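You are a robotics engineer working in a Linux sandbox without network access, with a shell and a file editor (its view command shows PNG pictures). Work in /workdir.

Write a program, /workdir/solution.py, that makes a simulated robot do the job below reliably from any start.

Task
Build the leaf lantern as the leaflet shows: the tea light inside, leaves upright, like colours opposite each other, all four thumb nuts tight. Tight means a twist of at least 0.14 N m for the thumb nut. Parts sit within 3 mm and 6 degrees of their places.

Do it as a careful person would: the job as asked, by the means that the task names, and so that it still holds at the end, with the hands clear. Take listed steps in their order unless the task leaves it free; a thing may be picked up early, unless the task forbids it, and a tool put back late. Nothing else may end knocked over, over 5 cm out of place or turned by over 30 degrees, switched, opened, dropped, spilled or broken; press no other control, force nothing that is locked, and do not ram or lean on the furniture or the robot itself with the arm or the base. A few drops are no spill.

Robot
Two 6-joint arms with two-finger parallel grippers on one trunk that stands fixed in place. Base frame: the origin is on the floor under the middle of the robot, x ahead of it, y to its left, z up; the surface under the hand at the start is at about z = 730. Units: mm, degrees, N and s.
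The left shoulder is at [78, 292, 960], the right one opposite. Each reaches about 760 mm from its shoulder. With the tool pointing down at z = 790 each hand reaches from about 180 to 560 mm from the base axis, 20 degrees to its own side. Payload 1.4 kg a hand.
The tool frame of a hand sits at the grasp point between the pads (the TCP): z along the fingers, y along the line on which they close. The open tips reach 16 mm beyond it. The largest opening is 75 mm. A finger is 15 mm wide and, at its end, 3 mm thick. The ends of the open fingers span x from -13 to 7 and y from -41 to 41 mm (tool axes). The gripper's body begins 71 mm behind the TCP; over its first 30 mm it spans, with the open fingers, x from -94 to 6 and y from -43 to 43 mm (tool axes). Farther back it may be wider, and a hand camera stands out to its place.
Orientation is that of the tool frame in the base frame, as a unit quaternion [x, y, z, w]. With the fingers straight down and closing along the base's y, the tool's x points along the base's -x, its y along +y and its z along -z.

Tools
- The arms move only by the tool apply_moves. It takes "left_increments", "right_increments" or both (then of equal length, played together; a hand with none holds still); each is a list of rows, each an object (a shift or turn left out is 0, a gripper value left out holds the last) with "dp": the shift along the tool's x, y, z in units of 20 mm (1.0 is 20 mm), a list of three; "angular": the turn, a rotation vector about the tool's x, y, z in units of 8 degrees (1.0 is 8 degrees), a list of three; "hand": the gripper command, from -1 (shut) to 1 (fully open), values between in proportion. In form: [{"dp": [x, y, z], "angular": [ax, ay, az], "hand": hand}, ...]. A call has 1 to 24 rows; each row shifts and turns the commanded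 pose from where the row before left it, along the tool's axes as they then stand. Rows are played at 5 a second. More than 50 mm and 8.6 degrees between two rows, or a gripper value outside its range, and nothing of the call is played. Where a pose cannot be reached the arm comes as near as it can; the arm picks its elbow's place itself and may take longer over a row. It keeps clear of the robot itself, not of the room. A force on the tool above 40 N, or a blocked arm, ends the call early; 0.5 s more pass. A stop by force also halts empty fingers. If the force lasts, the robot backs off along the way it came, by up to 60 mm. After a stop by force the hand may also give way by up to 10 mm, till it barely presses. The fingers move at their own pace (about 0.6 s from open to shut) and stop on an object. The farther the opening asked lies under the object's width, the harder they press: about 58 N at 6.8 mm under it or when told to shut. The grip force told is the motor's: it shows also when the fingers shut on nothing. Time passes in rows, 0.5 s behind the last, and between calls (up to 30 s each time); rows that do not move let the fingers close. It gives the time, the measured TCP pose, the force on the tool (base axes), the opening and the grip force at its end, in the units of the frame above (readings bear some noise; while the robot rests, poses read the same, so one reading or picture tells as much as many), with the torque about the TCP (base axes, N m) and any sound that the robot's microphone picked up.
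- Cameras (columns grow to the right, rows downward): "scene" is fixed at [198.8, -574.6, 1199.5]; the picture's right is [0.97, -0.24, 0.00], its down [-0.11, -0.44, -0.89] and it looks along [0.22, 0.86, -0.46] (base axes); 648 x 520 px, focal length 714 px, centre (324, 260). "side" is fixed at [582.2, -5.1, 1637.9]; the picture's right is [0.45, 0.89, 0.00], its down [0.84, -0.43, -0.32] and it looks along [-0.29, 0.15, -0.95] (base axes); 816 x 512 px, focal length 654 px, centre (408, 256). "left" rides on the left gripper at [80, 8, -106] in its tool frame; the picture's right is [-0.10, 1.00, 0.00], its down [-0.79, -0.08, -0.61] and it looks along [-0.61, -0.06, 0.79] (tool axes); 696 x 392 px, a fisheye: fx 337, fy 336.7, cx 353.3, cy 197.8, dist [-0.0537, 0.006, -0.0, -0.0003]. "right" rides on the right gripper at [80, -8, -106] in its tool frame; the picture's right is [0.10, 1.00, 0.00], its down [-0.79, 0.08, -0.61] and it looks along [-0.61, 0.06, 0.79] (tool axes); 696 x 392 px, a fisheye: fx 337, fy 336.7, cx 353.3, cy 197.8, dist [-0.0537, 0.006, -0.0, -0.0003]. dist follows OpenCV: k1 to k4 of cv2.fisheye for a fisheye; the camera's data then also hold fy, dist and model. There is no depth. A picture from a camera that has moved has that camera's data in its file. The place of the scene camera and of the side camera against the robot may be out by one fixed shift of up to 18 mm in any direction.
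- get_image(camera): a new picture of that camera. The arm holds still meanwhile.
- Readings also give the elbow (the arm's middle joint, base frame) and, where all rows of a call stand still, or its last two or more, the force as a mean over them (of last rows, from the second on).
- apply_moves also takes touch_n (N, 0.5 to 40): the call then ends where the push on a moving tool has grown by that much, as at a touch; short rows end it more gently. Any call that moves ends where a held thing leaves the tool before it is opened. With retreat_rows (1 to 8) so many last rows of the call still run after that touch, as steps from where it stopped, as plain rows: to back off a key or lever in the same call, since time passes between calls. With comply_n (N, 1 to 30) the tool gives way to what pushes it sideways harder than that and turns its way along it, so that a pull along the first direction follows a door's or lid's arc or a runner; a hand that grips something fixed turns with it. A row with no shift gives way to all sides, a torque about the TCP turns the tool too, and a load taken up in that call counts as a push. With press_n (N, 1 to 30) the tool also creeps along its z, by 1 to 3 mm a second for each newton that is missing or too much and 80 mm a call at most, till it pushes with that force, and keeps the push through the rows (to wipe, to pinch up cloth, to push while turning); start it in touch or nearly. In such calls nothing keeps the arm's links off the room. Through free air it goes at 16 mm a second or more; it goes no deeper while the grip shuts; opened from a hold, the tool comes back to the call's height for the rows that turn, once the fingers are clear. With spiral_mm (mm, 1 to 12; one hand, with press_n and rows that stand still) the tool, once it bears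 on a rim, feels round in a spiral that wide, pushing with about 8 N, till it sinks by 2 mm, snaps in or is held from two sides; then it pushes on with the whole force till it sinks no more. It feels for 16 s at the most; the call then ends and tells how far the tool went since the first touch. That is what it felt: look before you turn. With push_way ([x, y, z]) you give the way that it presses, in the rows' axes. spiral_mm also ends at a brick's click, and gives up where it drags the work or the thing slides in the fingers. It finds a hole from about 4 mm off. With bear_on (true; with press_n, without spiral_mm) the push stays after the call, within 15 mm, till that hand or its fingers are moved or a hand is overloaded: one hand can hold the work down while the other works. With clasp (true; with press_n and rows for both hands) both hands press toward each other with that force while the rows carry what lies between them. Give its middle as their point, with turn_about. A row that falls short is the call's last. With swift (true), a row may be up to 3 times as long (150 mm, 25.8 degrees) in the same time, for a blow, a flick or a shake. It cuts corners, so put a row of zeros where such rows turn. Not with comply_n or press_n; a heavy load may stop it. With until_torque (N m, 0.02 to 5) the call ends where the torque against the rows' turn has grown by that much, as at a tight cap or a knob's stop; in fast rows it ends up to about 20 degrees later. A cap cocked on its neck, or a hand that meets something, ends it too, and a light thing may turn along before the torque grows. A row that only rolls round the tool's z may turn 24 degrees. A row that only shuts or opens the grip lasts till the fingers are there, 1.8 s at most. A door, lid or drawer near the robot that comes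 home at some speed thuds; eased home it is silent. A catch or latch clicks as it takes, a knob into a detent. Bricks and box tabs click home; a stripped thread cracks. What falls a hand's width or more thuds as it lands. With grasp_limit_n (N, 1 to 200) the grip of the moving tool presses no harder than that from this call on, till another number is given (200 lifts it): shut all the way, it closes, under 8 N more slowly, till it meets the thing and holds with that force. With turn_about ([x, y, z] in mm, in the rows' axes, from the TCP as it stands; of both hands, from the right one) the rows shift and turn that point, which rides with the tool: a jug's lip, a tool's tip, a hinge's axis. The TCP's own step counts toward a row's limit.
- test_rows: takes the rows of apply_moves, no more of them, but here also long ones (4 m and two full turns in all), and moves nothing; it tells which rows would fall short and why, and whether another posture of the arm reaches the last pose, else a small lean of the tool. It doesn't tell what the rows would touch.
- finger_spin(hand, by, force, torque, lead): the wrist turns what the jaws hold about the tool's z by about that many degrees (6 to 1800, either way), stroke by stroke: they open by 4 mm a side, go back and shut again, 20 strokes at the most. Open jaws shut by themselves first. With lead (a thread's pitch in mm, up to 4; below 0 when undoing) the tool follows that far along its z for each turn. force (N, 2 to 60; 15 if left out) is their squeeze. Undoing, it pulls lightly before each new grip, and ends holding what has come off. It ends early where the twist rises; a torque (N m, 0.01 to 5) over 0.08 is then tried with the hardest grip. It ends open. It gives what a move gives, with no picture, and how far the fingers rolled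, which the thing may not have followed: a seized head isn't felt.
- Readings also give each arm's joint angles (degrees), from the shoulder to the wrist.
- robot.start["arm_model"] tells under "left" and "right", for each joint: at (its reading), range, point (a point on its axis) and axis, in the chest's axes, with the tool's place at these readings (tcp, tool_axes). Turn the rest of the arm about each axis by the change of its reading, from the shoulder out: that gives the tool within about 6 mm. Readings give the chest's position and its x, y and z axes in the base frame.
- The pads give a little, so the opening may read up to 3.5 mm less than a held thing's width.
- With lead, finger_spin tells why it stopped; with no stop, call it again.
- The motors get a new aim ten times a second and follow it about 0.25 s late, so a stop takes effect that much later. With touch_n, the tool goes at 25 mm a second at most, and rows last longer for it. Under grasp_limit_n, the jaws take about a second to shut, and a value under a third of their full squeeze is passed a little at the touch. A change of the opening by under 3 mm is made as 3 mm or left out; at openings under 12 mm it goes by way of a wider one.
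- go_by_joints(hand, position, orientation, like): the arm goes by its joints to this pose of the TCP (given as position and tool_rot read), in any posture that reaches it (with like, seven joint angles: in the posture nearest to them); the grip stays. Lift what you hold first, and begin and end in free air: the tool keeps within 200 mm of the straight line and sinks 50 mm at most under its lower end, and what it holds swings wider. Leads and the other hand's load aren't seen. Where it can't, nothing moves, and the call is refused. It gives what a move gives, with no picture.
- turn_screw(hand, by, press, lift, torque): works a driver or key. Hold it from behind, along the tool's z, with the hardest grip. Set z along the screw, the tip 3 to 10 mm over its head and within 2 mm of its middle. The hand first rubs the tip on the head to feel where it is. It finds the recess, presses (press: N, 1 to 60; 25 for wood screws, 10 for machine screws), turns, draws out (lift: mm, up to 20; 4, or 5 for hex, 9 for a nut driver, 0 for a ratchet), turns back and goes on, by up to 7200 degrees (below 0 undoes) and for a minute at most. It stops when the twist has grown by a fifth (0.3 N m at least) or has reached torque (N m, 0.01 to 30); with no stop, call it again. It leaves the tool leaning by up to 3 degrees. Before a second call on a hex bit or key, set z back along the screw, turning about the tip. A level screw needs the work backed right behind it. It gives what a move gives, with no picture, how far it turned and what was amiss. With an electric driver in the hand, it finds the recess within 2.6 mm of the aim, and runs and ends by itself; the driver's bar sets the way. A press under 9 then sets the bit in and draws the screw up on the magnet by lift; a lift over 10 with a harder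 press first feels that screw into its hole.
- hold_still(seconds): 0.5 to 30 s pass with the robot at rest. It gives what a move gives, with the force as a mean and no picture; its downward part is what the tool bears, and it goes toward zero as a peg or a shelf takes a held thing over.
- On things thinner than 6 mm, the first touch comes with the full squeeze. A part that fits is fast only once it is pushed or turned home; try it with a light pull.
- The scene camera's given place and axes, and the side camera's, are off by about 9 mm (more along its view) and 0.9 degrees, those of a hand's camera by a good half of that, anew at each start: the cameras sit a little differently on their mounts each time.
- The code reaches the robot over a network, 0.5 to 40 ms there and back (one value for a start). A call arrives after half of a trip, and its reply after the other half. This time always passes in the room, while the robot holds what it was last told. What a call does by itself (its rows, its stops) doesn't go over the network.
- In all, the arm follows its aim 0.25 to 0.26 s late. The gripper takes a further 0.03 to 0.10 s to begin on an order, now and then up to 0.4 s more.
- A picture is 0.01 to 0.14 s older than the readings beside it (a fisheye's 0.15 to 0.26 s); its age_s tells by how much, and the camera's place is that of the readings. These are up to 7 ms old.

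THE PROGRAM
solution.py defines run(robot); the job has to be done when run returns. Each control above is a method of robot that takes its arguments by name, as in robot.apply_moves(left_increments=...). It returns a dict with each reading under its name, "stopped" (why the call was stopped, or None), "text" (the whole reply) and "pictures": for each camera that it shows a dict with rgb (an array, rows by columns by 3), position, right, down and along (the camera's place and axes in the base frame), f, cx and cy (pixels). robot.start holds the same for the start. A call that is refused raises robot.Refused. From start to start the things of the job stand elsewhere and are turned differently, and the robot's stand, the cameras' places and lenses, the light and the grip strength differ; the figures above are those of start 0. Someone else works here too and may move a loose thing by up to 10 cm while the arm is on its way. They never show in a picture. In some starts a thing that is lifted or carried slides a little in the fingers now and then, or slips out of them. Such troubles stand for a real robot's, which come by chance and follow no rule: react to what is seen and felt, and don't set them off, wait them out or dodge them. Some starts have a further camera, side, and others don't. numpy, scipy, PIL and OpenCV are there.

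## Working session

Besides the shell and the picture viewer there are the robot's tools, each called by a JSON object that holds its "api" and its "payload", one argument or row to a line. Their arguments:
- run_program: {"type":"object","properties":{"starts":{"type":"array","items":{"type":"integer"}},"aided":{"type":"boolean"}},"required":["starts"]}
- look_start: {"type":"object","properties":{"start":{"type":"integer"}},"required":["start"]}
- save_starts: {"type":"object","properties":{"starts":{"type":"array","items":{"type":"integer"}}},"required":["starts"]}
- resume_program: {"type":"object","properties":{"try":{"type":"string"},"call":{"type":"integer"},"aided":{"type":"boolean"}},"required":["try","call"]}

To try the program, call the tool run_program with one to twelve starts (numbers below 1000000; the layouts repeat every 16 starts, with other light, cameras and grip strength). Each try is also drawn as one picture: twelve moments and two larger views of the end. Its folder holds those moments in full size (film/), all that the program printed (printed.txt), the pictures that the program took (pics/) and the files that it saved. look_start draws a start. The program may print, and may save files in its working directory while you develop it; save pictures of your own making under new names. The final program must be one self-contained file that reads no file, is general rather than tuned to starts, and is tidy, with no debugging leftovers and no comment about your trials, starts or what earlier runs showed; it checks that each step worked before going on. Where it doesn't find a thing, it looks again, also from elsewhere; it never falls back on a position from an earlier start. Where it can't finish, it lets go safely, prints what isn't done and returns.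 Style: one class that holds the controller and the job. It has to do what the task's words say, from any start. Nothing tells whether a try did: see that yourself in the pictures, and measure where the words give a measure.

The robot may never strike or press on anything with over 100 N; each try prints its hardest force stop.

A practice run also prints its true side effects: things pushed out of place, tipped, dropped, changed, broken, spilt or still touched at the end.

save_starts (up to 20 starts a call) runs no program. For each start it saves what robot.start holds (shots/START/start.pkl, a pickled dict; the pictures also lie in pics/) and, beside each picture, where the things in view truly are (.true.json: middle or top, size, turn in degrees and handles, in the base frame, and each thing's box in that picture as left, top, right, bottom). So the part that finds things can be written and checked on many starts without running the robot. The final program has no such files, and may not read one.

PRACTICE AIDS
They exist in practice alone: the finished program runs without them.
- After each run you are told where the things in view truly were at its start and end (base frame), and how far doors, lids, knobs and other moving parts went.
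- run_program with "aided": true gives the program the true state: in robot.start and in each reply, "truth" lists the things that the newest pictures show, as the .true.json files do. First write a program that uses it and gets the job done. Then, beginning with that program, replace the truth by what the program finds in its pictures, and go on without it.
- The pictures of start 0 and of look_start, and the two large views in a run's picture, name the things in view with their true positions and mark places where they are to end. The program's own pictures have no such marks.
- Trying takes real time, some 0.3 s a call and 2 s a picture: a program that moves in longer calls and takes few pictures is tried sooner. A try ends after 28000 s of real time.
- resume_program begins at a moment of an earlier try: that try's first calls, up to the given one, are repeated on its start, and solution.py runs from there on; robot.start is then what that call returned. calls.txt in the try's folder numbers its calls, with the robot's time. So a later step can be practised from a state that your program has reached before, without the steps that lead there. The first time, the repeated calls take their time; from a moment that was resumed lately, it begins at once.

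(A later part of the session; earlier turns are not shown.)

```bash
cd /workdir; cat src/d_vision.py src/e_find.py src/f_survey.py
```

```text
    # ------------------------------------------------------------------------ seeing

    def add(self, name, form, local, parent=None, slack=None):
        self.parts[name] = SimpleNamespace(kind=KINDS.get(name.rstrip("0123")), form=form, local=local, parent=parent, rest=None, slack=slack,
                                           spread=np.zeros((6, 6)), support=0.0, marks=0.0)

    def chain(self, name):
        while name:
            yield name
            name = self.parts[name].parent

    def family(self, name):
        """The part and all that moves with it."""
        return [other for other in self.parts if name in self.chain(other)]

    def where(self, name):
        frame = np.eye(4)
        for link in self.chain(name):
            frame = self.parts[link].local @ frame
        return frame

    def attach(self, name, parent):
        """From now on the part moves with that parent."""
        part = self.parts[name]
        part.local, part.parent = inverse(self.where(parent)) @ self.where(name), parent

    def eye(self, view):
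        return self.where(view.hand) @ self.arms[view.hand].mount if view.hand else view.eye

    def freeze(self, view):
        """Keeps a view good for later, when its hand has moved on."""
        clear = view.inside.astype(np.uint8)
        for hand in HANDS:
            for body in self.parts[hand].form.solids:
                points = place(inverse(self.eye(view)) @ self.where(hand), body.points)
                points = (points[:, None, None] + np.linspace(0, 1, 5)[:, None] * (points[:, None] - points[:, None, None])).reshape(-1, 3)
                points = points[points[:, 2] > 0.3 * length(points)]
                if len(points) > 2:
                    cv2.fillConvexPoly(clear, cv2.convexHull(project(view.lens, points).astype(np.int32)), 0)
        view.eye, view.inside, view.hand = self.eye(view), cv2.erode(clear, np.ones((7, 7))) > 0, None
        return view

    @staticmethod
    def develop(hand, picture):
        rgb = picture["rgb"].astype(np.float32)
        rows, columns = np.indices(rgb.shape[:2])
        inside = np.hypot(columns - picture["cx"], rows - picture["cy"]) < 0.99 * picture["f"]
        inside[:3], inside[-3:], inside[:, :3], inside[:, -3:] = False, False, False, False
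        return SimpleNamespace(hand=hand, lens=picture, rgb=rgb, inside=inside)

    def in_sight(self, view, points):
        """Pixels of the points, and which of them the picture shows."""
        eye = self.eye(view)
        pixels = project(view.lens, place(inverse(eye), points))
        height, width = view.inside.shape
        cells = np.clip(pixels.round().astype(int), 0, [width - 1, height - 1])
        shown = view.inside[cells[:, 1], cells[:, 0]]
        for name, part in self.parts.items():
            if name in HANDS and not view.hand:
                continue
            frame = inverse(self.where(name))
            rest = np.nonzero(shown)[0]
            local, origin = place(frame, points[rest]), place(frame, eye[:3, 3])
            blocked = hidden(part.form, origin, local, -0.4)
            if name in HANDS:
                near = length(local) < 40
                blocked |= ~near & hidden(part.form, origin, local, 1.5)
            shown[rest[blocked]] = False
        return pixels, shown

    def match(self, view, names, reach):
        """Pairs the samples on the outlines of these parts with edges found within reach pixels."""
        eye = self.eye(view)
        rows, owners = [], []
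        for name in names:
            frame, form = self.where(name), self.parts[name].form
            points, tangents, outward, dark = outline(form, place(inverse(frame), eye[:3, 3]))
            rows.append(np.hstack([points, place(frame, points), tangents @ frame[:3, :3].T, outward @ frame[:3, :3].T, dark[:, None]]))
            owners += [name] * len(points)
        rows, owners = np.vstack(rows), np.array(owners)
        pixels, shown = self.in_sight(view, rows[:, 3:6])
        local, points, tangents, outward, dark = np.split(rows[shown], [3, 6, 9, 12], 1)
        pixels, owners, dark = pixels[shown], owners[shown], dark[:, 0] > 0
        if not len(pixels):
            return None
        along, outside = (project(view.lens, place(inverse(eye), points + 0.2 * way)) - pixels for way in (tangents, outward))
        density = np.minimum(length(along) / 0.2, 1.0)
        along = unit(along)
        across = along[:, ::-1] * [1, -1]
        across[(across * outside).sum(1) < 0] *= -1
        crease = length(outward) == 0

        # A crease close beside another edge would be mistaken for it.
        a, b = cKDTree(pixels).query_pairs(max(3.5, min(reach, 6)), output_type="ndarray").T
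        beside = (np.abs((along[a] * along[b]).sum(1)) > 0.9) & (np.abs(((pixels[a] - pixels[b]) * across[a]).sum(1)) > 0.6)
        crowded = np.zeros(len(pixels), bool)
        crowded[a[beside]] = crowded[b[beside]] = True

        steps = np.arange(-reach - 1.25, reach + 1.3, 0.5)
        profile = 0
        for slide in (-0.8, 0, 0.8):
            spots = (pixels[:, None] + steps[:, None] * across[:, None] + slide * along[:, None]).astype(np.float32)
            profile = profile + cv2.remap(view.rgb, spots, None, cv2.INTER_CUBIC, borderMode=cv2.BORDER_REPLICATE) / 3
        light = (np.maximum(profile, 0) / 255) ** 2.2
        change = profile[:, 3:] - profile[:, :-3]
        slope, contrast = length(light[:, 3:] - light[:, :-3]), length(change)[:, 1:-1]
        offsets = (steps[3:] + steps[:-3])[1:-1] / 2
        peak = (slope[:, 1:-1] >= slope[:, :-2]) & (slope[:, 1:-1] > slope[:, 2:])
        brighter = np.maximum(change[..., 0], change[..., 0] - change[..., 2])[:, 1:-1] > 0
        peak &= np.where((dark & ~crease)[:, None], brighter | (contrast < 15), True)
        peak &= np.where((dark & crease)[:, None], contrast < 60, True)
        score = peak * np.sqrt(contrast) * np.exp(-0.5 * (offsets / reach) ** 2)
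        index, best = np.arange(len(pixels)), score.argmax(1)
        low, top, high = (slope[index, best + k] for k in range(3))
        offset = offsets[best] + 0.25 * (low - high) / np.minimum(low - 2 * top + high, -1e-9)
        strength = np.where(score.max(1) > 0, contrast[index, best], 0)
        usable = ~(crease & crowded)
        weight = usable * (strength > 5) * density * np.minimum(strength / 20, 1) ** 2
        return SimpleNamespace(view=view, owners=owners, local=local, across=across, weight=weight, telling=usable * density * ~crease,
                               pixels=pixels + np.clip(offset, -reach - 1, reach + 1)[:, None] * across)

    def misfit(self, marks, free):
        """Distances from the outlines to their edges, in pixels, and how they change with the free poses."""
        eye = self.eye(marks.view)
        points = np.zeros_like(marks.local)
        links = {}
        for name in set(marks.owners):
            own = marks.owners == name
            points[own] = place(self.where(name), marks.local[own])
            for link in self.chain(name):
                links[link] = links.get(link, 0) + own
        links[marks.view.hand] = links.get(marks.view.hand, 0) - np.ones(len(points))
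        pixels = project(marks.view.lens, place(inverse(eye), points + np.vstack([np.zeros(3), 0.01 * np.eye(3)])[:, None]))
        errors = ((pixels - marks.pixels) * marks.across).sum(-1)
        gradient = (errors[1:] - errors[0]).T / 0.01
        jacobian = np.zeros((len(points), len(free), 6))
        for slot, name in enumerate(free):
            if name in links:
                frame = self.where(name)
                pull = gradient @ frame[:3, :3] * links[name][:, None]
                jacobian[:, slot] = np.hstack([pull, np.radians(np.cross(place(inverse(frame), points), pull))])
        return errors[0], jacobian.reshape(len(points), -1)

    def fit(self, views, priors, names, reaches):
        """Moves parts and hands until the outlines of the named parts lie on the edges in the pictures.

        priors gives, for each one that may move, its likeliest pose and the covariance of that."""
        stiffness = block_diag(*[np.linalg.inv(spread) for _, spread in priors.values()])
        for reach in reaches:
            found = [marks for marks in (self.match(view, names, reach) for view in views) if marks]
            tolerance = max(0.5, reach / 4)
            for _ in range(3):
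                normal = stiffness.copy()
                pull = stiffness @ np.concatenate([twist_between(mean, self.parts[name].local) for name, (mean, _) in priors.items()])
                for marks in found:
                    errors, jacobian = self.misfit(marks, priors)
                    weight = marks.weight / (1 + (errors / tolerance) ** 2) ** 1.5 / (1.5 * tolerance) ** 2
                    normal += jacobian.T @ (jacobian * weight[:, None])
                    pull += jacobian.T @ (weight * errors)
                for name, step in zip(priors, np.linalg.solve(normal, -pull).reshape(-1, 6)):
                    self.parts[name].local = nudged(self.parts[name].local, step)
        spread = np.linalg.inv(normal)
        for slot, name in enumerate(priors):
            self.parts[name].spread = spread[6 * slot:6 * slot + 6, 6 * slot:6 * slot + 6]
        agreed = [(marks, (np.abs(self.misfit(marks, priors)[0]) < 1.0) & (marks.weight > 0)) for marks in found]
        for name in names:
            part = self.parts[name]
            part.marks = sum((marks.telling * (marks.owners == name)).sum() for marks in found)
            part.support = sum((marks.telling * good * (marks.owners == name)).sum() for marks, good in agreed) / max(part.marks, 1e-9)
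        return found

    def snap(self, hand):
        return self.develop(hand, self.robot.get_image(camera=hand)["pictures"][hand])

    def study(self, views, names, reaches=(6, 3, 2), slack=None):
        """Fits the hands and the named parts to the views, and teaches the arms' models what that shows."""
        hands = [view.hand for view in views if view.hand]
        priors = {hand: self.expected(hand) for hand in hands}
        for name in names:
            part = self.parts[name]
            give = (slack or {}).get(name, part.slack)
            held = part.parent in HANDS
            priors[name] = (part.local if part.rest is None else part.rest,
                            carried_spread(inverse(part.local) @ pose(PAD) if held else np.eye(4), give))
        found = self.fit(views, priors, ["board", *names], reaches)
        if self.parts["board"].support < 0.65 and self.follow_board(views, priors, names):
            priors.update({hand: self.expected(hand) for hand in hands})
            found = self.fit(views, priors, ["board", *names], reaches)
        if self.parts["board"].support > 0.55:
            for hand in hands:
                self.learn(hand, *priors[hand])
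        return found

    def follow_board(self, views, priors, names):
        """The board lies loose on the table. Where it fits badly, sees whether it has slid, and returns whether so."""
        board, before = self.parts["board"], self.parts["board"].support
        if board.marks < 40:
            return False
        kept = {name: copy(part) for name, part in self.parts.items()}
        self.note(self.reply)
        self.fit(views, {"board": (board.local, np.diag(np.square([8, 8, 0.3, 0.1, 0.1, 1.5])))}, ["board"], (24, 16, 10, 6, 3, 2))
        slide = inverse(upright([*board.local[:2, 3], 0], yaw_of(board.local)))
        slid = board.support > max(0.75, before + 0.2) and np.diag(board.spread)[:2].max() < 1
        for name, part in kept.items():
            vars(self.parts[name]).update(vars(part))
        if slid:
            for arm in self.arms.values():
                arm.stand = slide @ arm.stand
            self.parts["platform"].local = slide @ self.parts["platform"].local
            self.note(self.reply)
            for name in names:
                self.parts[name].local = priors[name][0]
        return slid

    def agreement(self, name):
        """Share of the outlines of a part and its family that lay on edges at the last fit, and how much of them was in sight."""
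        parts = [self.parts[other] for other in self.family(name)]
        marks = sum(part.marks for part in parts)
        return sum(part.support * part.marks for part in parts) / max(marks, 1e-9), marks

    def regain(self, views, name, guesses):
        """Tries other poses for a part that fits badly. Returns whether one was clearly better."""
        part = self.parts[name]
        spread = carried_spread(inverse(part.local) @ pose(PAD) if part.parent in HANDS else np.eye(4), 3 * np.array(part.slack))
        best, before = (self.agreement(name)[0] + 0.1, part.local), part.local
        for guess in guesses:
            part.local = guess
            self.fit(views, {name: (guess, spread)}, self.family(name), (8, 4, 2))
            share, marks = self.agreement(name)
            if share > max(best[0], 0.55) and marks > 20:
                best = (share, part.local)
        part.local = best[1]
        return part.local is not before

    # ------------------------------------------------------------------------ finding things

    def plan_view(self, view, frame, half_x, half_y, cell):
        """The picture laid onto the level plane of the frame, and where that plane can be seen."""
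        xs, ys = np.arange(-half_x, half_x + cell / 2, cell), np.arange(-half_y, half_y + cell / 2, cell)
        grid = np.stack(np.broadcast_arrays(xs[:, None], ys, 0.0), -1)
        pixels = project(view.lens, place(inverse(self.eye(view)) @ frame, grid)).astype(np.float32)
        seen = cv2.remap(view.inside.astype(np.uint8), pixels, None, cv2.INTER_NEAREST) > 0
        return SimpleNamespace(rgb=cv2.remap(view.rgb, pixels, None, cv2.INTER_LINEAR), seen=seen, pixels=pixels, grid=grid, cell=cell, frame=frame)

    @staticmethod
    def materials(plan):
        """Where a plan view shows wood, the green mat, black, white or brass, judged against the wood."""
        red, green, blue = np.moveaxis(2.2 * np.log(plan.rgb + 4), -1, 0)
        tones = np.stack([green, green - red, blue - green], -1)
        warm = plan.seen & (tones[..., 1] < -0.2) & (plan.rgb[..., 0] > 100)
        if warm.sum() < 50:
            warm = np.ones_like(warm)
        level, greener, bluer = np.moveaxis(tones - np.median(tones[warm], 0), -1, 0)
        kinds = {"wood": (level > -0.8) & (np.abs(greener) < 0.25) & (np.abs(bluer) < 0.5),
                 "mat": (level < -0.7) & (greener > 0.22) & (bluer < 0.45),
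                 "black": (level < -1.3) & (greener > 0.15) & (bluer >= 0.45),
                 "white": (level > -0.6) & (greener > 0.2) & (bluer > 0.45),
                 "brass": (bluer < -0.35) & (greener < 0.3)}
        return {kind: (found & plan.seen).astype(np.float32) for kind, found in kinds.items()}

    @staticmethod
    def best_square(plan, layers, yaws):
        """The place and yaw at which square bands (map, from, to) are best filled, and how well."""
        reach = int(1.42 * max(outer for _, _, outer in layers) / plan.cell)
        offsets = np.stack(np.meshgrid(*[np.arange(-reach, reach + 1) * plan.cell] * 2, indexing="ij"), -1)
        best = (-1.0, None)
        for yaw in yaws:
            distance = np.abs(offsets @ turn(Z * yaw)[:2, :2]).max(-1)
            score = 1.0
            for layer, inner, outer in layers:
                band = ((distance >= inner) & (distance < outer)).astype(np.float32)
                filled, seen = (cv2.filter2D(image, -1, band / band.sum(), borderType=cv2.BORDER_CONSTANT)
                                for image in (layer, plan.seen.astype(np.float32)))
                score = score * np.maximum(filled, 0) / (seen + 0.15) * 1.15
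            cell = np.unravel_index(score.argmax(), score.shape)
            if score[cell] > best[0]:
                best = (score[cell], plan.frame @ upright(plan.grid[cell], yaw))
        return best

    def spot_board(self, view):
        """Score and pose of the board, as far as the pose of the view's hand is right."""
        plan = self.plan_view(self.freeze(copy(view)), self.arms[view.hand].stand @ upright([450, 0, BOARD_TOP]), 300, 400, 4)
        kinds = self.materials(plan)
        score, middle = self.best_square(plan, [(kinds["mat"] + kinds["black"], 0, 70), (kinds["mat"], 70, 93), (kinds["wood"], 100, 120)],
                                         range(-20, 21, 4))
        return score, middle @ pose(-MAT * [1, 1, 0])

    def edge_map(self, views, frame, half_x, half_y):
        """Edges that the views agree on in the level plane of the frame, as complex numbers of twice their direction."""
        total, weights = 0j, 0.3
        for view in views:
            plan = self.plan_view(view, frame, half_x, half_y, CELL)
            detail = np.minimum(np.minimum(*(length(np.gradient(plan.pixels, axis=axis)) for axis in (0, 1))), 1.5)
            along_x, along_y = np.gradient(cv2.GaussianBlur(np.log(plan.rgb + 15), (0, 0), 0.8), axis=(0, 1))
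            slope = along_x + 1j * along_y
            weight = plan.seen * detail ** 2
            total = total + weight * (slope ** 2).sum(-1) / ((np.abs(slope) ** 2).sum(-1) + 0.05 ** 2)
            weights = weights + weight
        return total / weights, plan.grid

    def candidates(self, views, stance, centre, half_x, half_y):
        """Scores and poses, best first, at which a part might rest in this stance within that area."""
        edges, grid = self.edge_map(views, pose([*centre[:2], stance.height]), half_x + stance.radius, half_y + stance.radius)
        size = int(stance.radius / CELL) + 2
        scores = []
        for yaw in stance.yaws:
            points, tangents = (stance.edges[:, k:k + 3] @ turn(Z * yaw).T for k in (0, 3))
            stencil = np.zeros((2 * size + 1,) * 2, complex)
            np.add.at(stencil, tuple((points[:, :2] / CELL + size).round().astype(int).T), -(tangents @ [1, 1j, 0]) ** 2 / len(points))
            scores.append(sum(cv2.filter2D(np.float32(share(edges)), -1, share(stencil), borderType=cv2.BORDER_CONSTANT) for share in (np.real, np.imag)))
        score, yaw = np.max(scores, 0), np.array(stance.yaws)[np.argmax(scores, 0)]
        peaks = np.argwhere((score == cv2.dilate(score, np.ones((9, 9)))) & (score > 0.2))
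        found = [(score[i, j], upright(grid[i, j] + [*centre[:2], 0], yaw[i, j]) @ stance.frame) for i, j in peaks]
        return sorted(found, key=lambda entry: -entry[0])

    def locate(self, name, views):
        """Looks for a missing part all over the table in these views. Returns whether it is found."""
        part, taken, ground = self.missing[name], self.skyline(2), self.skyline(0, self.parts)
        middle = part.kind.skin.mean(0)
        guesses = [guess for stance in part.kind.stances for guess in self.candidates(views, stance, [0, 0], *(BOARD + 25))]
        guesses = sorted((guess for guess in guesses if taken(place(guess[1], middle)) < 5), key=lambda guess: -guess[0])
        self.parts[name], best = part, (0.25, None, None)
        for score, frame in guesses[:4]:
            points = place(frame, part.kind.skin)
            heights = ground(points[points[:, 2] < points[:, 2].min() + 1])
            flat = np.ptp(heights) == 0
            part.local = shifted(frame, heights.mean() * Z)
            doubt = carried_spread(pose(middle, frame[:3, :3].T), [3, 3, 0.02, 0.01, 0.01, 3] if flat else [3, 3, 2, 10, 10, 3])
            self.fit(views, {name: (part.local, doubt)}, [name], (6, 4, 3, 2, 2))
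            if part.support > 0.5 and score * part.support > best[0]:
                best = (score * part.support, part.local, FLAT if flat else TIPPED)
        if best[1] is None:
            del self.parts[name]
            return False
        part.local, part.slack = best[1:]
        del self.missing[name]
        return True

    def lose(self, name, reason):
        """Notes that a part's place is no longer known."""
        self.attach(name, None)
        part = self.parts[name]
        if name != "base":
            self.missing[name], part.rest = self.parts.pop(name), None
        raise self.Trouble(f"the {part.kind.title} {reason}")

    def viewpoints(self, point):
        """Hands and poses to look from: first round about the point, then all over the table."""
        skylines, near = [self.skyline(margin, floor=40) for margin in (10, 15)], []
        for bearing in (180, 100, 260, 140, 220):
            way = turn(Z * bearing) @ X
            options = [(self.strain(hand, goal, 0, 75, skylines), hand, goal) for hand in HANDS for distance, tilt in ((70, 0), (120, 12), (190, 28))
                       for goal in [pointing([*point[:2], 165] + distance * way, bearing + 180, tilt)]]
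            cost, hand, goal = min(options, key=lambda option: option[0])
            if cost < np.inf:
                near.append((hand, goal))
        return near[:3] + [(hand, self.true_pose(hand, mirrored(hand, *vantage))) for hand in HANDS for vantage in VANTAGES]

    def view_from(self, hand, goal):
        self.travel(hand, goal, 75)
        view = self.snap(hand)
        self.study([view], ["base"], (10, 6, 3, 2))
        return self.freeze(view)

    def search(self, name):
        """Looks for a missing part from one place after another."""
        views = []
        for hand, goal in self.viewpoints(self.missing[name].local[:3, 3]):
            views.append(self.view_from(hand, goal))
            if len(views) % 3 == 0 and self.locate(name, views):
                return
        raise self.Trouble(f"the {self.missing[name].kind.title} is nowhere to be seen")

    def redness(self, name, views):
        """How much redder than green the leaf on a pane looks."""
        points, total, weights = place(self.where(name), [[x, 0, z] for x in range(-18, 19, 3) for z in range(36, 76, 3)]), 0.0, 1e-9
        for view in views:
            normal = self.where(name)[:3, 1]
            facing = unit(self.eye(view)[:3, 3] - points[0]) @ normal
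            pixels, shown = self.in_sight(view, points + 2 * np.sign(facing) * normal)
            red, green, _ = view.rgb[tuple(pixels[shown].round().astype(int).T[::-1])].T
            total, weights = total + facing ** 2 * ((red - green) / (red + green + 20)).sum(), weights + facing ** 2 * shown.sum()
        return total / weights

    # ------------------------------------------------------------------------ getting to know the place

    def calibrate_camera(self, hand, views):
        """Finds how the camera sits on the hand from the fingers, the only thing that stays dark in all views."""
        view = self.develop(hand, dict(views[0].lens, rgb=np.max([view.rgb for view in views], 0)))
        self.arms[hand].mount = inverse(self.reading(hand)) @ camera_pose(views[-1].lens)
        parts, self.parts = self.parts, {}
        self.add(hand, shape([]), np.eye(4))
        self.add("fingers", shape([("edge", parts[hand].form.edges)], dark=True), np.eye(4), hand)
        self.fit([view], {"fingers": (np.eye(4), np.diag(np.square([3.5] * 3 + [0.35] * 3)))}, ["fingers"], (25, 16, 8, 4, 2))
        fingers, self.parts = self.parts["fingers"], parts
        if fingers.support > 0.8:
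            self.arms[hand].mount = inverse(fingers.local) @ self.arms[hand].mount
        return fingers.support > 0.8

    def lay_out(self, board):
        """Makes this pose of the board the origin of the job's frame."""
        for arm in self.arms.values():
            arm.stand = inverse(board) @ arm.stand
        self.note(self.reply)
        self.add("board", board_shape(), np.eye(4))
        self.add("room", room_shape(), np.eye(4))
        self.add("platform", platform_shape(), inverse(board))
        self.add("base", base_shape(), pose(MAT), slack=FLAT)
        for k in range(4):
            self.add(f"post{k}", post_shape(), pose([-50, 150 + 55 * k, 0]), slack=[0.5, 0.5, 0.05, 0.2, 0.2, 1.5])
            self.add(f"pane{k}", pane_shape(), nudged(RACK_SLOTS[k].frame, [0, 0, 0, -2, 0, 0]), slack=[1.5, 0.7, 0.05, 1.5, 0.05, 0.7])
            for name in (f"post{k}", f"pane{k}"):
                self.parts[name].rest = self.parts[name].local
        for name in ("roof", "dome", "light", *NUTS):
            self.add(name, KINDS[name.rstrip("0123")].form, np.eye(4))
            self.missing[name] = self.parts.pop(name)

    def lock_on(self, view):
        """Fits a view whose pose is still rough. Returns whether the board fits."""
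        hand, landmarks = view.hand, ["board", "base", *(f"post{k}" for k in range(4))]
        prior = self.expected(hand)
        best = (0.0, prior[0])
        for start in (prior[0], inverse(self.spot_board(view)[1]) @ prior[0]):
            for reaches in ((24, 16, 10, 6), ()):
                self.parts[hand].local = start
                if reaches:
                    self.fit([view], {hand: prior}, ["board"], reaches)
                self.fit([view], {hand: prior}, landmarks, (12, 8, 5, 3, 2))
                agreement = sum(self.parts[name].support * self.parts[name].marks for name in landmarks)
                if agreement > best[0] and self.parts["board"].support > 0.7:
                    best = (agreement, self.parts[hand].local)
        self.parts[hand].local = best[1]
        if best[0] > 60:
            self.fit([view], {hand: prior}, landmarks, (2,))
            self.learn(hand, *prior)
        return best[0] > 60

    def get_bearings(self, hand, shots):
        """Finds where the arm stands against the board from pairs of a reply and a view. Returns the views that fit."""
        self.note(shots[-1][0])
        if not self.calibrate_camera(hand, [view for _, view in shots]):
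            return []
        views = []
        if "board" not in self.parts:
            spotted = []
            for reply, view in shots:
                self.note(reply)
                spotted.append(self.spot_board(view))
            self.lay_out(max(spotted, key=lambda entry: entry[0])[1])
        for last in (False, True):
            self.arms[hand].spread = np.diag(ARM_DOUBT ** 2) / (9 if last else 1)
            for reply, view in shots:
                self.note(reply)
                if self.lock_on(view) and last:
                    views.append(self.freeze(copy(view)))
                    self.parts["platform"].local = self.arms[hand].stand
        return views

    def survey(self):
        """Calibrates both hands, and finds the board and all that lies on it."""
        shots = {hand: [] for hand in HANDS}
        for hand in HANDS:
            self.run_rows(hand, [mirrored(hand, *REST)], 75)
        for vantages in (VANTAGES[:7], VANTAGES[7:]):
            views = {}
            for hand in HANDS:
                for vantage in vantages:
                    self.run_rows(hand, [mirrored(hand, *vantage)])
                    shots[hand].append((self.reply, self.snap(hand)))
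                views[hand] = self.get_bearings(hand, shots[hand])
                self.run_rows(hand, [mirrored(hand, *REST)])
            if min(map(len, views.values())) >= 4:
                views = views["left"] + views["right"]
                if all([self.locate(name, views) for name in list(self.missing)]) or len(shots["left"]) == len(VANTAGES):
                    self.study(views, ["base", *POSTS, *PANES])
                    self.red = set(sorted(PANES, key=lambda name: self.redness(name, views))[2:])
                    return
        raise self.Trouble("the cameras on the hands do not find the work board")
```

```bash
cd /workdir; cat src/g_plan.py src/h_handle.py
```

```text
    # ------------------------------------------------------------------------ choosing how to take a part

    def strain(self, hand, goal, rise, opening, skylines):
        """How awkward it is to come down to this pose from rise mm above; infinite where that can't be done."""
        goals = [shifted(goal, height * Z) for height in (rise, 0)]
        reading = self.reading_for(hand, goal, 1)
        joints = [joints_of(hand, shifted(reading, height * Z)) for height in (rise, 0)]
        margin = min(margin for _, margin in joints)
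        if margin < 4 or meets_robot(reading, opening):
            return np.inf
        failures = sum(length(twist_between(goal, barred) / [1, 1, 5, 0.3, 0.3, 0.3]) < 30 for other, barred in self.barred if other == hand)
        cramped = [self.headroom(gripper_skin(opening), goals, skyline) < 0.5 for skyline in skylines]
        if cramped[0] or failures > 1:
            return np.inf
        platform = inverse(self.where("platform"))
        blind = hidden(self.parts["platform"].form, (platform @ goals[0] @ self.arms[hand].mount)[:3, 3], place(platform, [goal[:3, 3]]), 0)
        across = max(0, 40 - SIDE[hand] * (platform @ goal)[1, 3]) / 25
        return max(0, 30 - margin) / 4 + abs(joints[1][0][5]) / 40 + across + 3 * sum(cramped) + 8 * blind[0] + 8 * failures

    def skylines(self, *without, extra=()):
        return [self.skyline(margin, without, extra=extra) for margin in (1, 3, 6)]

    def seat_pose(self, seat):
        return self.where(seat.parent) @ seat.frame

    def best_turn(self, hand, name, grip, seat, skylines, opening):
        """Strain and pose of the part for the easiest of the like ways in which it can sit in the seat, held with this grip."""
        options = []
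        for spin in self.parts[name].kind.turns:
            frame, strain = self.seat_pose(seat) @ spin, 0.0
            for yaw in range(0, seat.sweep + 1, 30):
                if strain < np.inf:
                    strain = max(strain, self.strain(hand, frame @ upright([0, 0, 0], -yaw) @ grip, seat.hover, opening, skylines))
            options.append((strain, spin))
        return min(options, key=lambda option: option[0])

    def plan(self, name, target, limit=np.inf, grips=None):
        """The hand and the grip that best take the part from where it is to the target seat; its cost is the limit if none does better."""
        part, kind, skylines = self.parts[name], self.parts[name].kind, self.skylines(name)
        source, best = seat(np.eye(4), hover=kind.rise, parent=name), SimpleNamespace(cost=limit, hand=None)
        held = part.parent in HANDS
        for cost, grip in [(0, inverse(part.local))] if held else sorted(grips or kind.grips, key=lambda entry: entry[0]):
            for hand in [part.parent] if held else HANDS:
                if cost < best.cost:
                    first, spin = (0, np.eye(4)) if held else self.best_turn(hand, name, grip, source, skylines, kind.opening)
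                    if cost + first < best.cost:
                        second, last_spin = self.best_turn(hand, name, squared(grip), target, skylines, kind.release)
                        if cost + first + second < best.cost:
                            best = SimpleNamespace(cost=cost + first + second, name=name, hand=hand, grip=spin @ grip,
                                                   goal=self.seat_pose(target) @ last_spin @ squared(grip))
        return best

    def ease(self, name, frame, skylines):
        """The least cost of taking the part from this pose."""
        kind, best = self.parts[name].kind, np.inf
        for cost, grip in sorted(kind.grips, key=lambda entry: entry[0]):
            for hand in HANDS:
                if cost < best:
                    best = min(best, cost + self.best_turn(hand, name, grip, seat(frame, hover=kind.rise, parent=None), skylines, kind.opening)[0])
        return best

    def lookout(self, hand, work):
        """A pose from which the hand can watch the lantern, across the line of sight of the other one at work there."""
        skylines, best = [self.skyline(margin) for margin in (8, 15)], (np.inf, None)
        sight = unit((work[0] @ self.arms[OTHER[hand]].mount)[:2, 2])
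        for distance in (190, 220, 260):
            for bearing in SIDE[hand] * np.arange(60, 166, 15):
                way = turn(Z * bearing) @ X
                goal = pointing(self.where("base")[:3, 3] + distance * way + (130 + 0.35 * distance) * Z, bearing + 180, 30)
                cost = distance / 15 + 12 * (way[:2] @ sight) ** 2 - 3 * (length(goal[:3, 3] - self.where(hand)[:3, 3]) < 12)
                cost += self.strain(hand, goal, 0, 75, skylines)
                if cost < best[0] and self.gaps(hand, [goal], work).min() > 36:
                    best = (cost, goal)
        return best[1]

    def plan_strokes(self, name):
        """How one hand can turn a nut in long and easy strokes while the other one's fingertips pin the lantern down by its roof.

        A stroke is a whole number of the nut's eight flats."""
        axis, skylines, best = self.rod_axis(name, NUT_DOWN + 1.5), self.skylines(name), SimpleNamespace(cost=np.inf)
        yaws = np.arange(0, 360, 15)
        for hand in HANDS:
            pins = [(tilt / 10 + self.strain(OTHER[hand], pin, 20, 0, skylines), pin)
                    for spot in PIN_SPOTS if length(place(self.where("base"), spot) - axis[:3, 3]) > 100
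                    for tilt in (10, 25, 40) for yaw in yaws[::2] for pin in [self.where("base") @ pose(spot) @ grip_above(2.5, tilt, yaw)]]
            pins = [(cost, pin) for cost, pin in pins if cost < np.inf] + [(40, self.true_pose(OTHER[hand], mirrored(OTHER[hand], *REST)))]
            for tilt in (0, 10, 20, 30):
                grip = grip_above(NUT_GRIP, tilt)
                goals = [axis @ upright([0, 0, 0], yaw) @ grip for yaw in yaws]
                gaps = self.gaps(hand, goals, [pin for _, pin in pins], (34, 0))
                strains = np.c_[[self.strain(hand, goal, 20, 34, skylines) for goal in goals]] + np.where(gaps < 12, np.inf, np.maximum(35 - gaps, 0) / 5)
                for flats in (1, 2, 3, 4):
                    costs = np.max([np.roll(strains, k, 0) for k in range(3 * flats + 1)], 0) + [cost for cost, _ in pins] + tilt / 10 + 30 / flats
                    first, choice = np.unravel_index(costs.argmin(), costs.shape)
                    if costs.min() < best.cost:
                        best = SimpleNamespace(cost=costs.min(), name=name, hand=hand, grip=grip, first=yaws[first], last=yaws[first] - 45 * flats,
                                               pin=pins[choice][1] if choice < len(pins) - 1 else None)
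        if best.cost == np.inf:
            raise self.Trouble("no hand can turn the thumb nut there")
        return best

    # ------------------------------------------------------------------------ choosing where to work

    def lane(self, site):
        """The strip of board over which the base slides between its mat and the site."""
        return np.vstack([place(frame, np.c_[rectangle(66, 66), np.full(4, 15)]) for frame in (pose(MAT), self.where("base"), site)])

    def surroundings(self, name, site):
        """Skylines as they will be when the part's turn comes."""
        lantern = place(pose(MAT) if name == "dome" else site, np.c_[rectangle(66, 66), np.full(4, 135)])
        return self.skylines(name, "base", extra=[lantern])

    def in_lane(self, names, site):
        """Which of these things stand in the way of the base."""
        lane = self.skyline(10, self.parts, extra=[self.lane(site)])
        return [name for name in names if lane(place(self.where(name), skin(self.parts[name].form))).max() > 5]

    def loose(self):
        return [name for name in ("light", *NUTS, "dome") if name in self.parts and not self.parts[name].parent]

    def choose_site(self):
        """Where the lantern can be built with the least trouble: the panes need it within close reach of the hands."""
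        base, home, best = self.parts["base"], self.where("base"), (np.inf, None)
        spots = [place(self.where("platform"), [x, y, BOARD_TOP]) for x in (415, 395, 375) for y in range(-40, 61, 20)]
        for site in [home, *(pose(spot * [1, 1, 0]) for spot in spots)]:
            if site is not home and (self.in_lane(["room", "roof", *POSTS, *PANES], site) or site[0, 3] < 72 - BOARD[0]):
                continue
            cost = (site is not home) * (8 + 4 * len(self.in_lane(self.loose(), site)) + length(site[:3, 3] - home[:3, 3]) / 50)
            base.local = site
            for place_for_pane in PANE_SEATS:
                cost += self.plan(PANES[1], place_for_pane, best[0] - cost).cost if cost < best[0] else 0
            base.local = home
            if cost < best[0]:
                best = (cost, site)
        if best[1] is None:
            raise self.Trouble("there is no place where the hands reach all round the lantern")
        return best[1]

    def free_spots(self, name):
        """Seats on the board for a part that is to be put down, the handiest first."""
        part = self.parts[name]
        if name in PANES:
            others = [self.where(other)[:3, 3] for other in PANES if other in self.parts and other != name]
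            yield from (slot for slot in RACK_SLOTS if all(length(slot.frame[:3, 3] - other) > 20 for other in others))
            return
        radius = length(part.kind.skin[:, :2]).max()
        taken, ground = self.skyline(int(radius) + 22, [name], extra=[self.lane(self.site)]), self.skyline(int(radius), self.parts)
        spots = np.mgrid[radius + 12 - BOARD[0]:BOARD[0] - radius:16, radius + 12 - BOARD[1]:BOARD[1] - radius:16, 0:1].reshape(3, -1).T
        spots = spots[(taken(spots) < 1.5) & (ground(spots) == 0)]
        handy = length(place(inverse(self.where("platform")), spots)[:, :2] - [350, 0])
        spots = spots[np.argsort(length(spots - self.where(name)[:3, 3]) + handy)]
        while len(spots):
            yield seat(upright(spots[0], yaw_of(self.where(name))), hover=part.kind.lift, parent=None)
            spots = spots[length(spots - spots[0]) > 30]

    def plan_aside(self, name, onward=None):
        """A free spot for the part, and the plan for taking it there. From there it is easily taken, to the onward seat if one is given."""
        part, later, best = self.parts[name], self.surroundings(name, self.site), (np.inf, None, None)
        for count, spot in enumerate(self.free_spots(name)):
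            if count > (5 if best[0] < np.inf else 40):
                break
            cost = self.ease(name, spot.frame, later)
            if onward and cost < best[0]:
                self.parts[name] = SimpleNamespace(**dict(vars(part), local=spot.frame, parent=None))
                cost, self.parts[name] = self.plan(name, onward).cost, part
            if cost < best[0]:
                plan = self.plan(name, spot, best[0] - cost)
                if plan.hand:
                    best = (cost + plan.cost, plan, spot)
        if best[1] is None:
            raise self.Trouble(f"no hand can take the {part.kind.title} from where it is")
        return best[1:]

    # ------------------------------------------------------------------------ taking and putting

    def stand_by(self, hand, work):
        """Sets the hand to watch the lantern, if there is a place for it clear of the other one's work."""
        goal, self.arms[hand].watching = self.lookout(hand, work), False
        if goal is not None:
            self.travel(hand, goal, 75)
            self.arms[hand].watching = True

    def watch(self, hand, name, reaches=(6, 3, 2), give=1.0):
        """A look at the part and at the lantern. Returns whether the part is seen where it is thought to be."""
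        part, base = self.parts[name], self.parts["base"]
        near = length((self.where(name) - self.where("base"))[:2, 3]) < 120
        views = [self.snap(other) for other in ([hand, OTHER[hand]] if near and self.arms[OTHER[hand]].watching else [hand])]
        names = list(dict.fromkeys([name, *self.family("base")]))
        before = part.local
        self.study(views, names, reaches, {name: give * np.array(part.slack)})
        share, marks = self.agreement("base")
        if share < 0.6 and marks > 60 and not base.parent:
            guesses = [nudged(base.local, [*shift, 0, 0, yaw]) for yaw in (0, -6, 6) for shift in [(0, 0, 0), *(7 * circle(4))]]
            found = self.candidates([self.freeze(copy(view)) for view in views], self.lantern_stance(), base.local[:3, 3], 120, 120)
            guesses += [upright([*frame[:2, 3], base.local[2, 3]], yaw_of(base.local) + wrap(yaw_of(frame) - yaw_of(base.local), 90))
                        for _, frame in found[:4]]
            self.regain(views, "base", guesses)
            self.study(views, names)
        if not part.parent and name != "base" and self.agreement(name)[0] < 0.6:
            if self.regain(views, name, [shifted(before, shift) for shift in [0, *(3 * circle(6)), *(7 * circle(8))]]):
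                part.rest = None
            self.study(views, names)
        if part.parent in HANDS and self.agreement(name)[0] < 0.6:
            down = inverse(self.where(hand))[:3, :3] @ -Z
            self.regain(views, name, [pose(PAD + drop * down, turn(angle * Y)) @ pose(-PAD) @ part.local
                                      for drop in (0, 4, 8, 13) for angle in (0, -7, 7, -15, 15)])
            self.study(views, names)
        return self.agreement(name)[0] > 0.45

    def lantern_stance(self):
        return KINDS["lantern" if "roof" in self.family("base") else "base"].stances[0]

    def steer(self, hand, goal, within=0.7):
        """Short moves until the readings put the hand at the goal. Returns whether any was needed."""
        for count in range(4):
            error = twist_between(goal, self.where(hand))
            if length(error[:3] * np.sqrt(1 - 0.9 * goal[2, :3] ** 2)) < within and length(error[3:]) < 1.2 * within:
                break
            self.correct(hand, goal, 0.8 if length(error) < 4 else 1.0)
            if self.reply[hand + "_force"][2] > 8 or length((self.arms[hand].aim - self.reading(hand))[:2, 3]) > 14:
                self.bar(hand, goal, "is held up by something")
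        return count > 0

    def close_on(self, hand, name, squeeze=FULL_SQUEEZE):
        kind = self.parts[name].kind
        self.arms[hand].release = kind.release
        self.set_opening(hand, 0, grasp_limit_n=squeeze)
        if not -min(3, 0.6 * kind.width) < self.width(hand) - kind.width < (4.5 if squeeze == FULL_SQUEEZE else 7):
            self.lose(name, "was not between the fingers")

    def reach_for(self, hand, name, grip):
        """Brings the open fingers round the part by sight."""
        kind = self.parts[name].kind
        self.make_room(hand, [self.where(name) @ grip])
        self.travel(hand, shifted(self.where(name) @ grip, kind.rise * Z), kind.opening)
        for share, give, reaches in ((1, 3, (12, 6, 3, 2)), (0.45, 1, (6, 3, 2))):
            if share < 1:
                self.correct(hand, shifted(self.where(name) @ grip, share * kind.rise * Z))
            if not self.watch(hand, name, reaches, give):
                self.lose(name, "is not where it was")
        self.correct(hand, self.where(name) @ grip, pace=12)
        self.watch(hand, name)
        self.steer(hand, self.where(name) @ grip, 1.0)

    def pick(self, hand, name, grip):
        """Grips the part where it is seen, and lifts it."""
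        part, arm = self.parts[name], self.arms[hand]
        if arm.load == name:
            return
        self.reach_for(hand, name, grip)
        askew, taken = abs(grip[2, 1]) > 0.03, inverse(self.where(name)) @ self.where(hand)
        self.close_on(hand, name, 8 if askew else FULL_SQUEEZE)
        part.rest = None
        if not askew:
            self.watch(hand, name)
            taken = inverse(self.where(name)) @ self.where(hand)
        part.parent, part.local = hand, inverse(centred(taken, name in POSTS + PANES))
        part.slack, arm.load, arm.held_width = IN_GRIP, name, min(self.width(hand), part.kind.width)
        self.run_rows(hand, [shifted(arm.aim, part.kind.lift * Z)], pace=8 if askew else 15, rest=2)
        if askew:
            if self.width(hand) > part.kind.width + 1.5:
                self.run_rows(hand, [shifted(arm.aim, 12 * Z)], pace=8, rest=2)
            self.run_rows(hand, [], grasp_limit_n=FULL_SQUEEZE)
        self.watch(hand, name, give=2)

    def offset(self, name, seat):
        return twist_between(self.seat_pose(seat), self.where(name))

    def over(self, name, seat, shift):
        """Pose of the hand that has its part so far from the seat."""
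        return self.seat_pose(seat) @ pose(shift) @ inverse(self.parts[name].local)

    def line_up(self, hand, name, seat, shift, within=0.7):
        """Brings the held part there by sight."""
        for attempt in range(4):
            if not self.steer(hand, self.over(name, seat, shift), within) and attempt:
                break
            self.watch(hand, name)

    def insert(self, hand, name, seat):
        """Lowers the held part into its seat. Returns the seat, turned as the part now sits in it."""
        part = self.parts[name]
        strain, spin = self.best_turn(hand, name, inverse(part.local), seat, self.skylines(name), part.kind.release)
        seat = copy(seat)
        seat.frame = seat.frame @ spin
        work = [self.over(name, seat, height * Z) for height in (0, seat.hover, seat.hover + 10)]
        above = work[2] if self.reach(hand, work[2:]) > 3 else work[1]
        self.make_room(hand, work)
        self.travel(hand, above)
        if seat.parent and not self.arms[OTHER[hand]].watching:
            self.stand_by(OTHER[hand], work)
            self.travel(hand, above)
        self.watch(hand, name, (10, 6, 3, 2), 2)
        for trial in [(0, 0, 0), (0, 0, 0), *(0.8 * circle(5))]:
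            self.line_up(hand, name, seat, trial + (seat.entry + 3) * Z, 0.7 if seat.entry else 2)
            push = self.offset(name, seat)[2] - max(seat.entry - 6, -2)
            self.run_rows(hand, [shifted(self.arms[hand].aim, -push * Z)], pace=3)
            self.watch(hand, name)
            if self.offset(name, seat)[2] < max(seat.entry - 3, 1.7):
                break
            self.go(hand, self.over(name, seat, (seat.entry + 5) * Z))
        else:
            self.bar(hand, work[0], f"does not get the {part.kind.title} in")
        for height in (80, 45, 18, 6, -2, -2):
            if height < min(seat.entry - 8, self.offset(name, seat)[2] - 3.5):
                self.correct(hand, self.over(name, seat, height * Z), pace=8 if height > 0 else 3)
                self.watch(hand, name)
                if self.offset(name, seat)[2] > height + 8:
                    break
        if self.offset(name, seat)[2] > 1.8:
            self.bar(hand, work[0], f"does not get the {part.kind.title} right down")
        return seat

    def let_go(self, hand, name, seat):
        """Opens the fingers, draws the hand out, and sees where the part has stayed."""
        part, self.arms[hand].load = self.parts[name], None
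        self.attach(name, seat.parent)
        if seat.entry:
            part.slack, part.rest = SEATED, seat.frame
        else:
            part.slack = TIPPED if name == "base" else FLAT
            part.local = upright([*part.local[:2, 3], seat.frame[2, 3]], yaw_of(part.local))
        self.set_opening(hand, part.kind.release)
        self.back_off(hand)
        self.watch(hand, name, (8, 4, 2))

    def back_off(self, hand):
        """Raises the hand until it is clear of everything, or as far as it reaches."""
        here, bulk, skyline = self.where(hand), self.bulk(hand, self.width(hand)), self.skyline(10, floor=28)
        for height in range(0, 160, 5):
            if self.headroom(bulk, [shifted(here, height * Z)], skyline) > 10 or self.reach(hand, [shifted(here, (height + 5) * Z)]) < 2:
                break
        if height:
            self.go(hand, shifted(here, height * Z), pace=20)

    def set_aside(self, name, onward=None):
        plan, spot = self.plan_aside(name, onward)
        self.pick(plan.hand, name, plan.grip)
        self.let_go(plan.hand, name, self.insert(plan.hand, name, spot))

    def fetch(self, names, seat):
        """Takes whichever of these parts goes best to the seat; by way of a free spot where no grip suits both ends."""
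        for name in list(self.missing):
            self.search(name)
        for _ in range(2):
            best, held = SimpleNamespace(cost=np.inf, hand=None), [name for name in names if self.parts[name].parent]
            for name in held or names:
                best = min(best, self.plan(name, seat, best.cost), key=lambda plan: plan.cost)
            if best.hand:
                work = [shifted(best.goal, share * seat.hover * Z) for share in (0, 0.5, 1)]
                self.stand_by(OTHER[best.hand], work + [shifted(self.where(best.name) @ best.grip, height * Z) for height in (0, 60)])
                self.pick(best.hand, best.name, best.grip)
                return best.hand, best.name
            self.set_aside(min(held or names, key=lambda name: self.ease(name, self.where(name), self.skylines(name))), seat)
        raise self.Trouble(f"no hand can take the {self.parts[names[0]].kind.title} to its place")

    def drag_base(self, site):
        """Slides the bare base toward the site by the rod that lags most, until the base has swung too far round behind it."""
        base, target = self.parts["base"], seat(site, hover=30, parent=None)
        way = unit((site - base.local)[:3, 3] * [1, 1, 0])
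        costs = np.array([cost - way @ (place(site, tool[:3, 3]) / 3 - place(base.local, tool[:3, 3]) / 4.5) for cost, tool in base.kind.grips])
        lags = [(cost, tool) for cost, (_, tool) in zip(costs - costs.min(), base.kind.grips)]
        plan = self.plan("base", target, grips=lags)
        if not plan.hand:
            raise self.Trouble("no hand can move the base")
        self.make_room(plan.hand, [plan.goal])
        self.reach_for(plan.hand, "base", plan.grip)
        self.close_on(plan.hand, "base")
        base.slack, goal, swung = TIPPED, self.where(plan.hand), abs(self.offset("base", target)[5])
        for _ in range(30):
            step = (site - base.local)[:3, 3] * [1, 1, 0]
            if length(step) < 4 or abs(self.offset("base", target)[5]) > max(9, swung + 3):
                break
            goal, before = shifted(goal, step * min(1, 14 / length(step))), self.where(plan.hand)
            self.correct(plan.hand, goal, pace=8)
            base.local = shifted(base.local, (self.where(plan.hand) - before)[:3, 3] * [1, 1, 0])
            self.watch(plan.hand, "base", (14, 8, 4, 2), 4)
        self.let_go(plan.hand, "base", target)

    def carry_lantern(self, site):
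        """Carries the closed lantern by its collar, just clear of the board, to the site."""
        base, target = self.parts["base"], seat(site, hover=30, parent=None)
        plan = self.plan("base", target)
        if not plan.hand:
            raise self.Trouble("no hand can move the lantern")
        self.make_room(plan.hand, [plan.goal])
        self.pick(plan.hand, "base", plan.grip)
        start = upright([*self.where("base")[:2, 3], 0], yaw_of(self.where("base")))
        count = int(length(twist_between(start, site)) / 40) + 1
        for step in range(count):
            frame = shifted(between(start, site, (step + 1) / count), base.kind.lift * Z)
            self.correct(plan.hand, frame @ inverse(base.local), pace=8, swing=3)
            self.watch(plan.hand, "base")
        self.line_up(plan.hand, "base", target, 4 * Z, 0.9)
        self.run_rows(plan.hand, [shifted(self.arms[plan.hand].aim, -9 * Z)], pace=3)
        self.let_go(plan.hand, "base", target)
```

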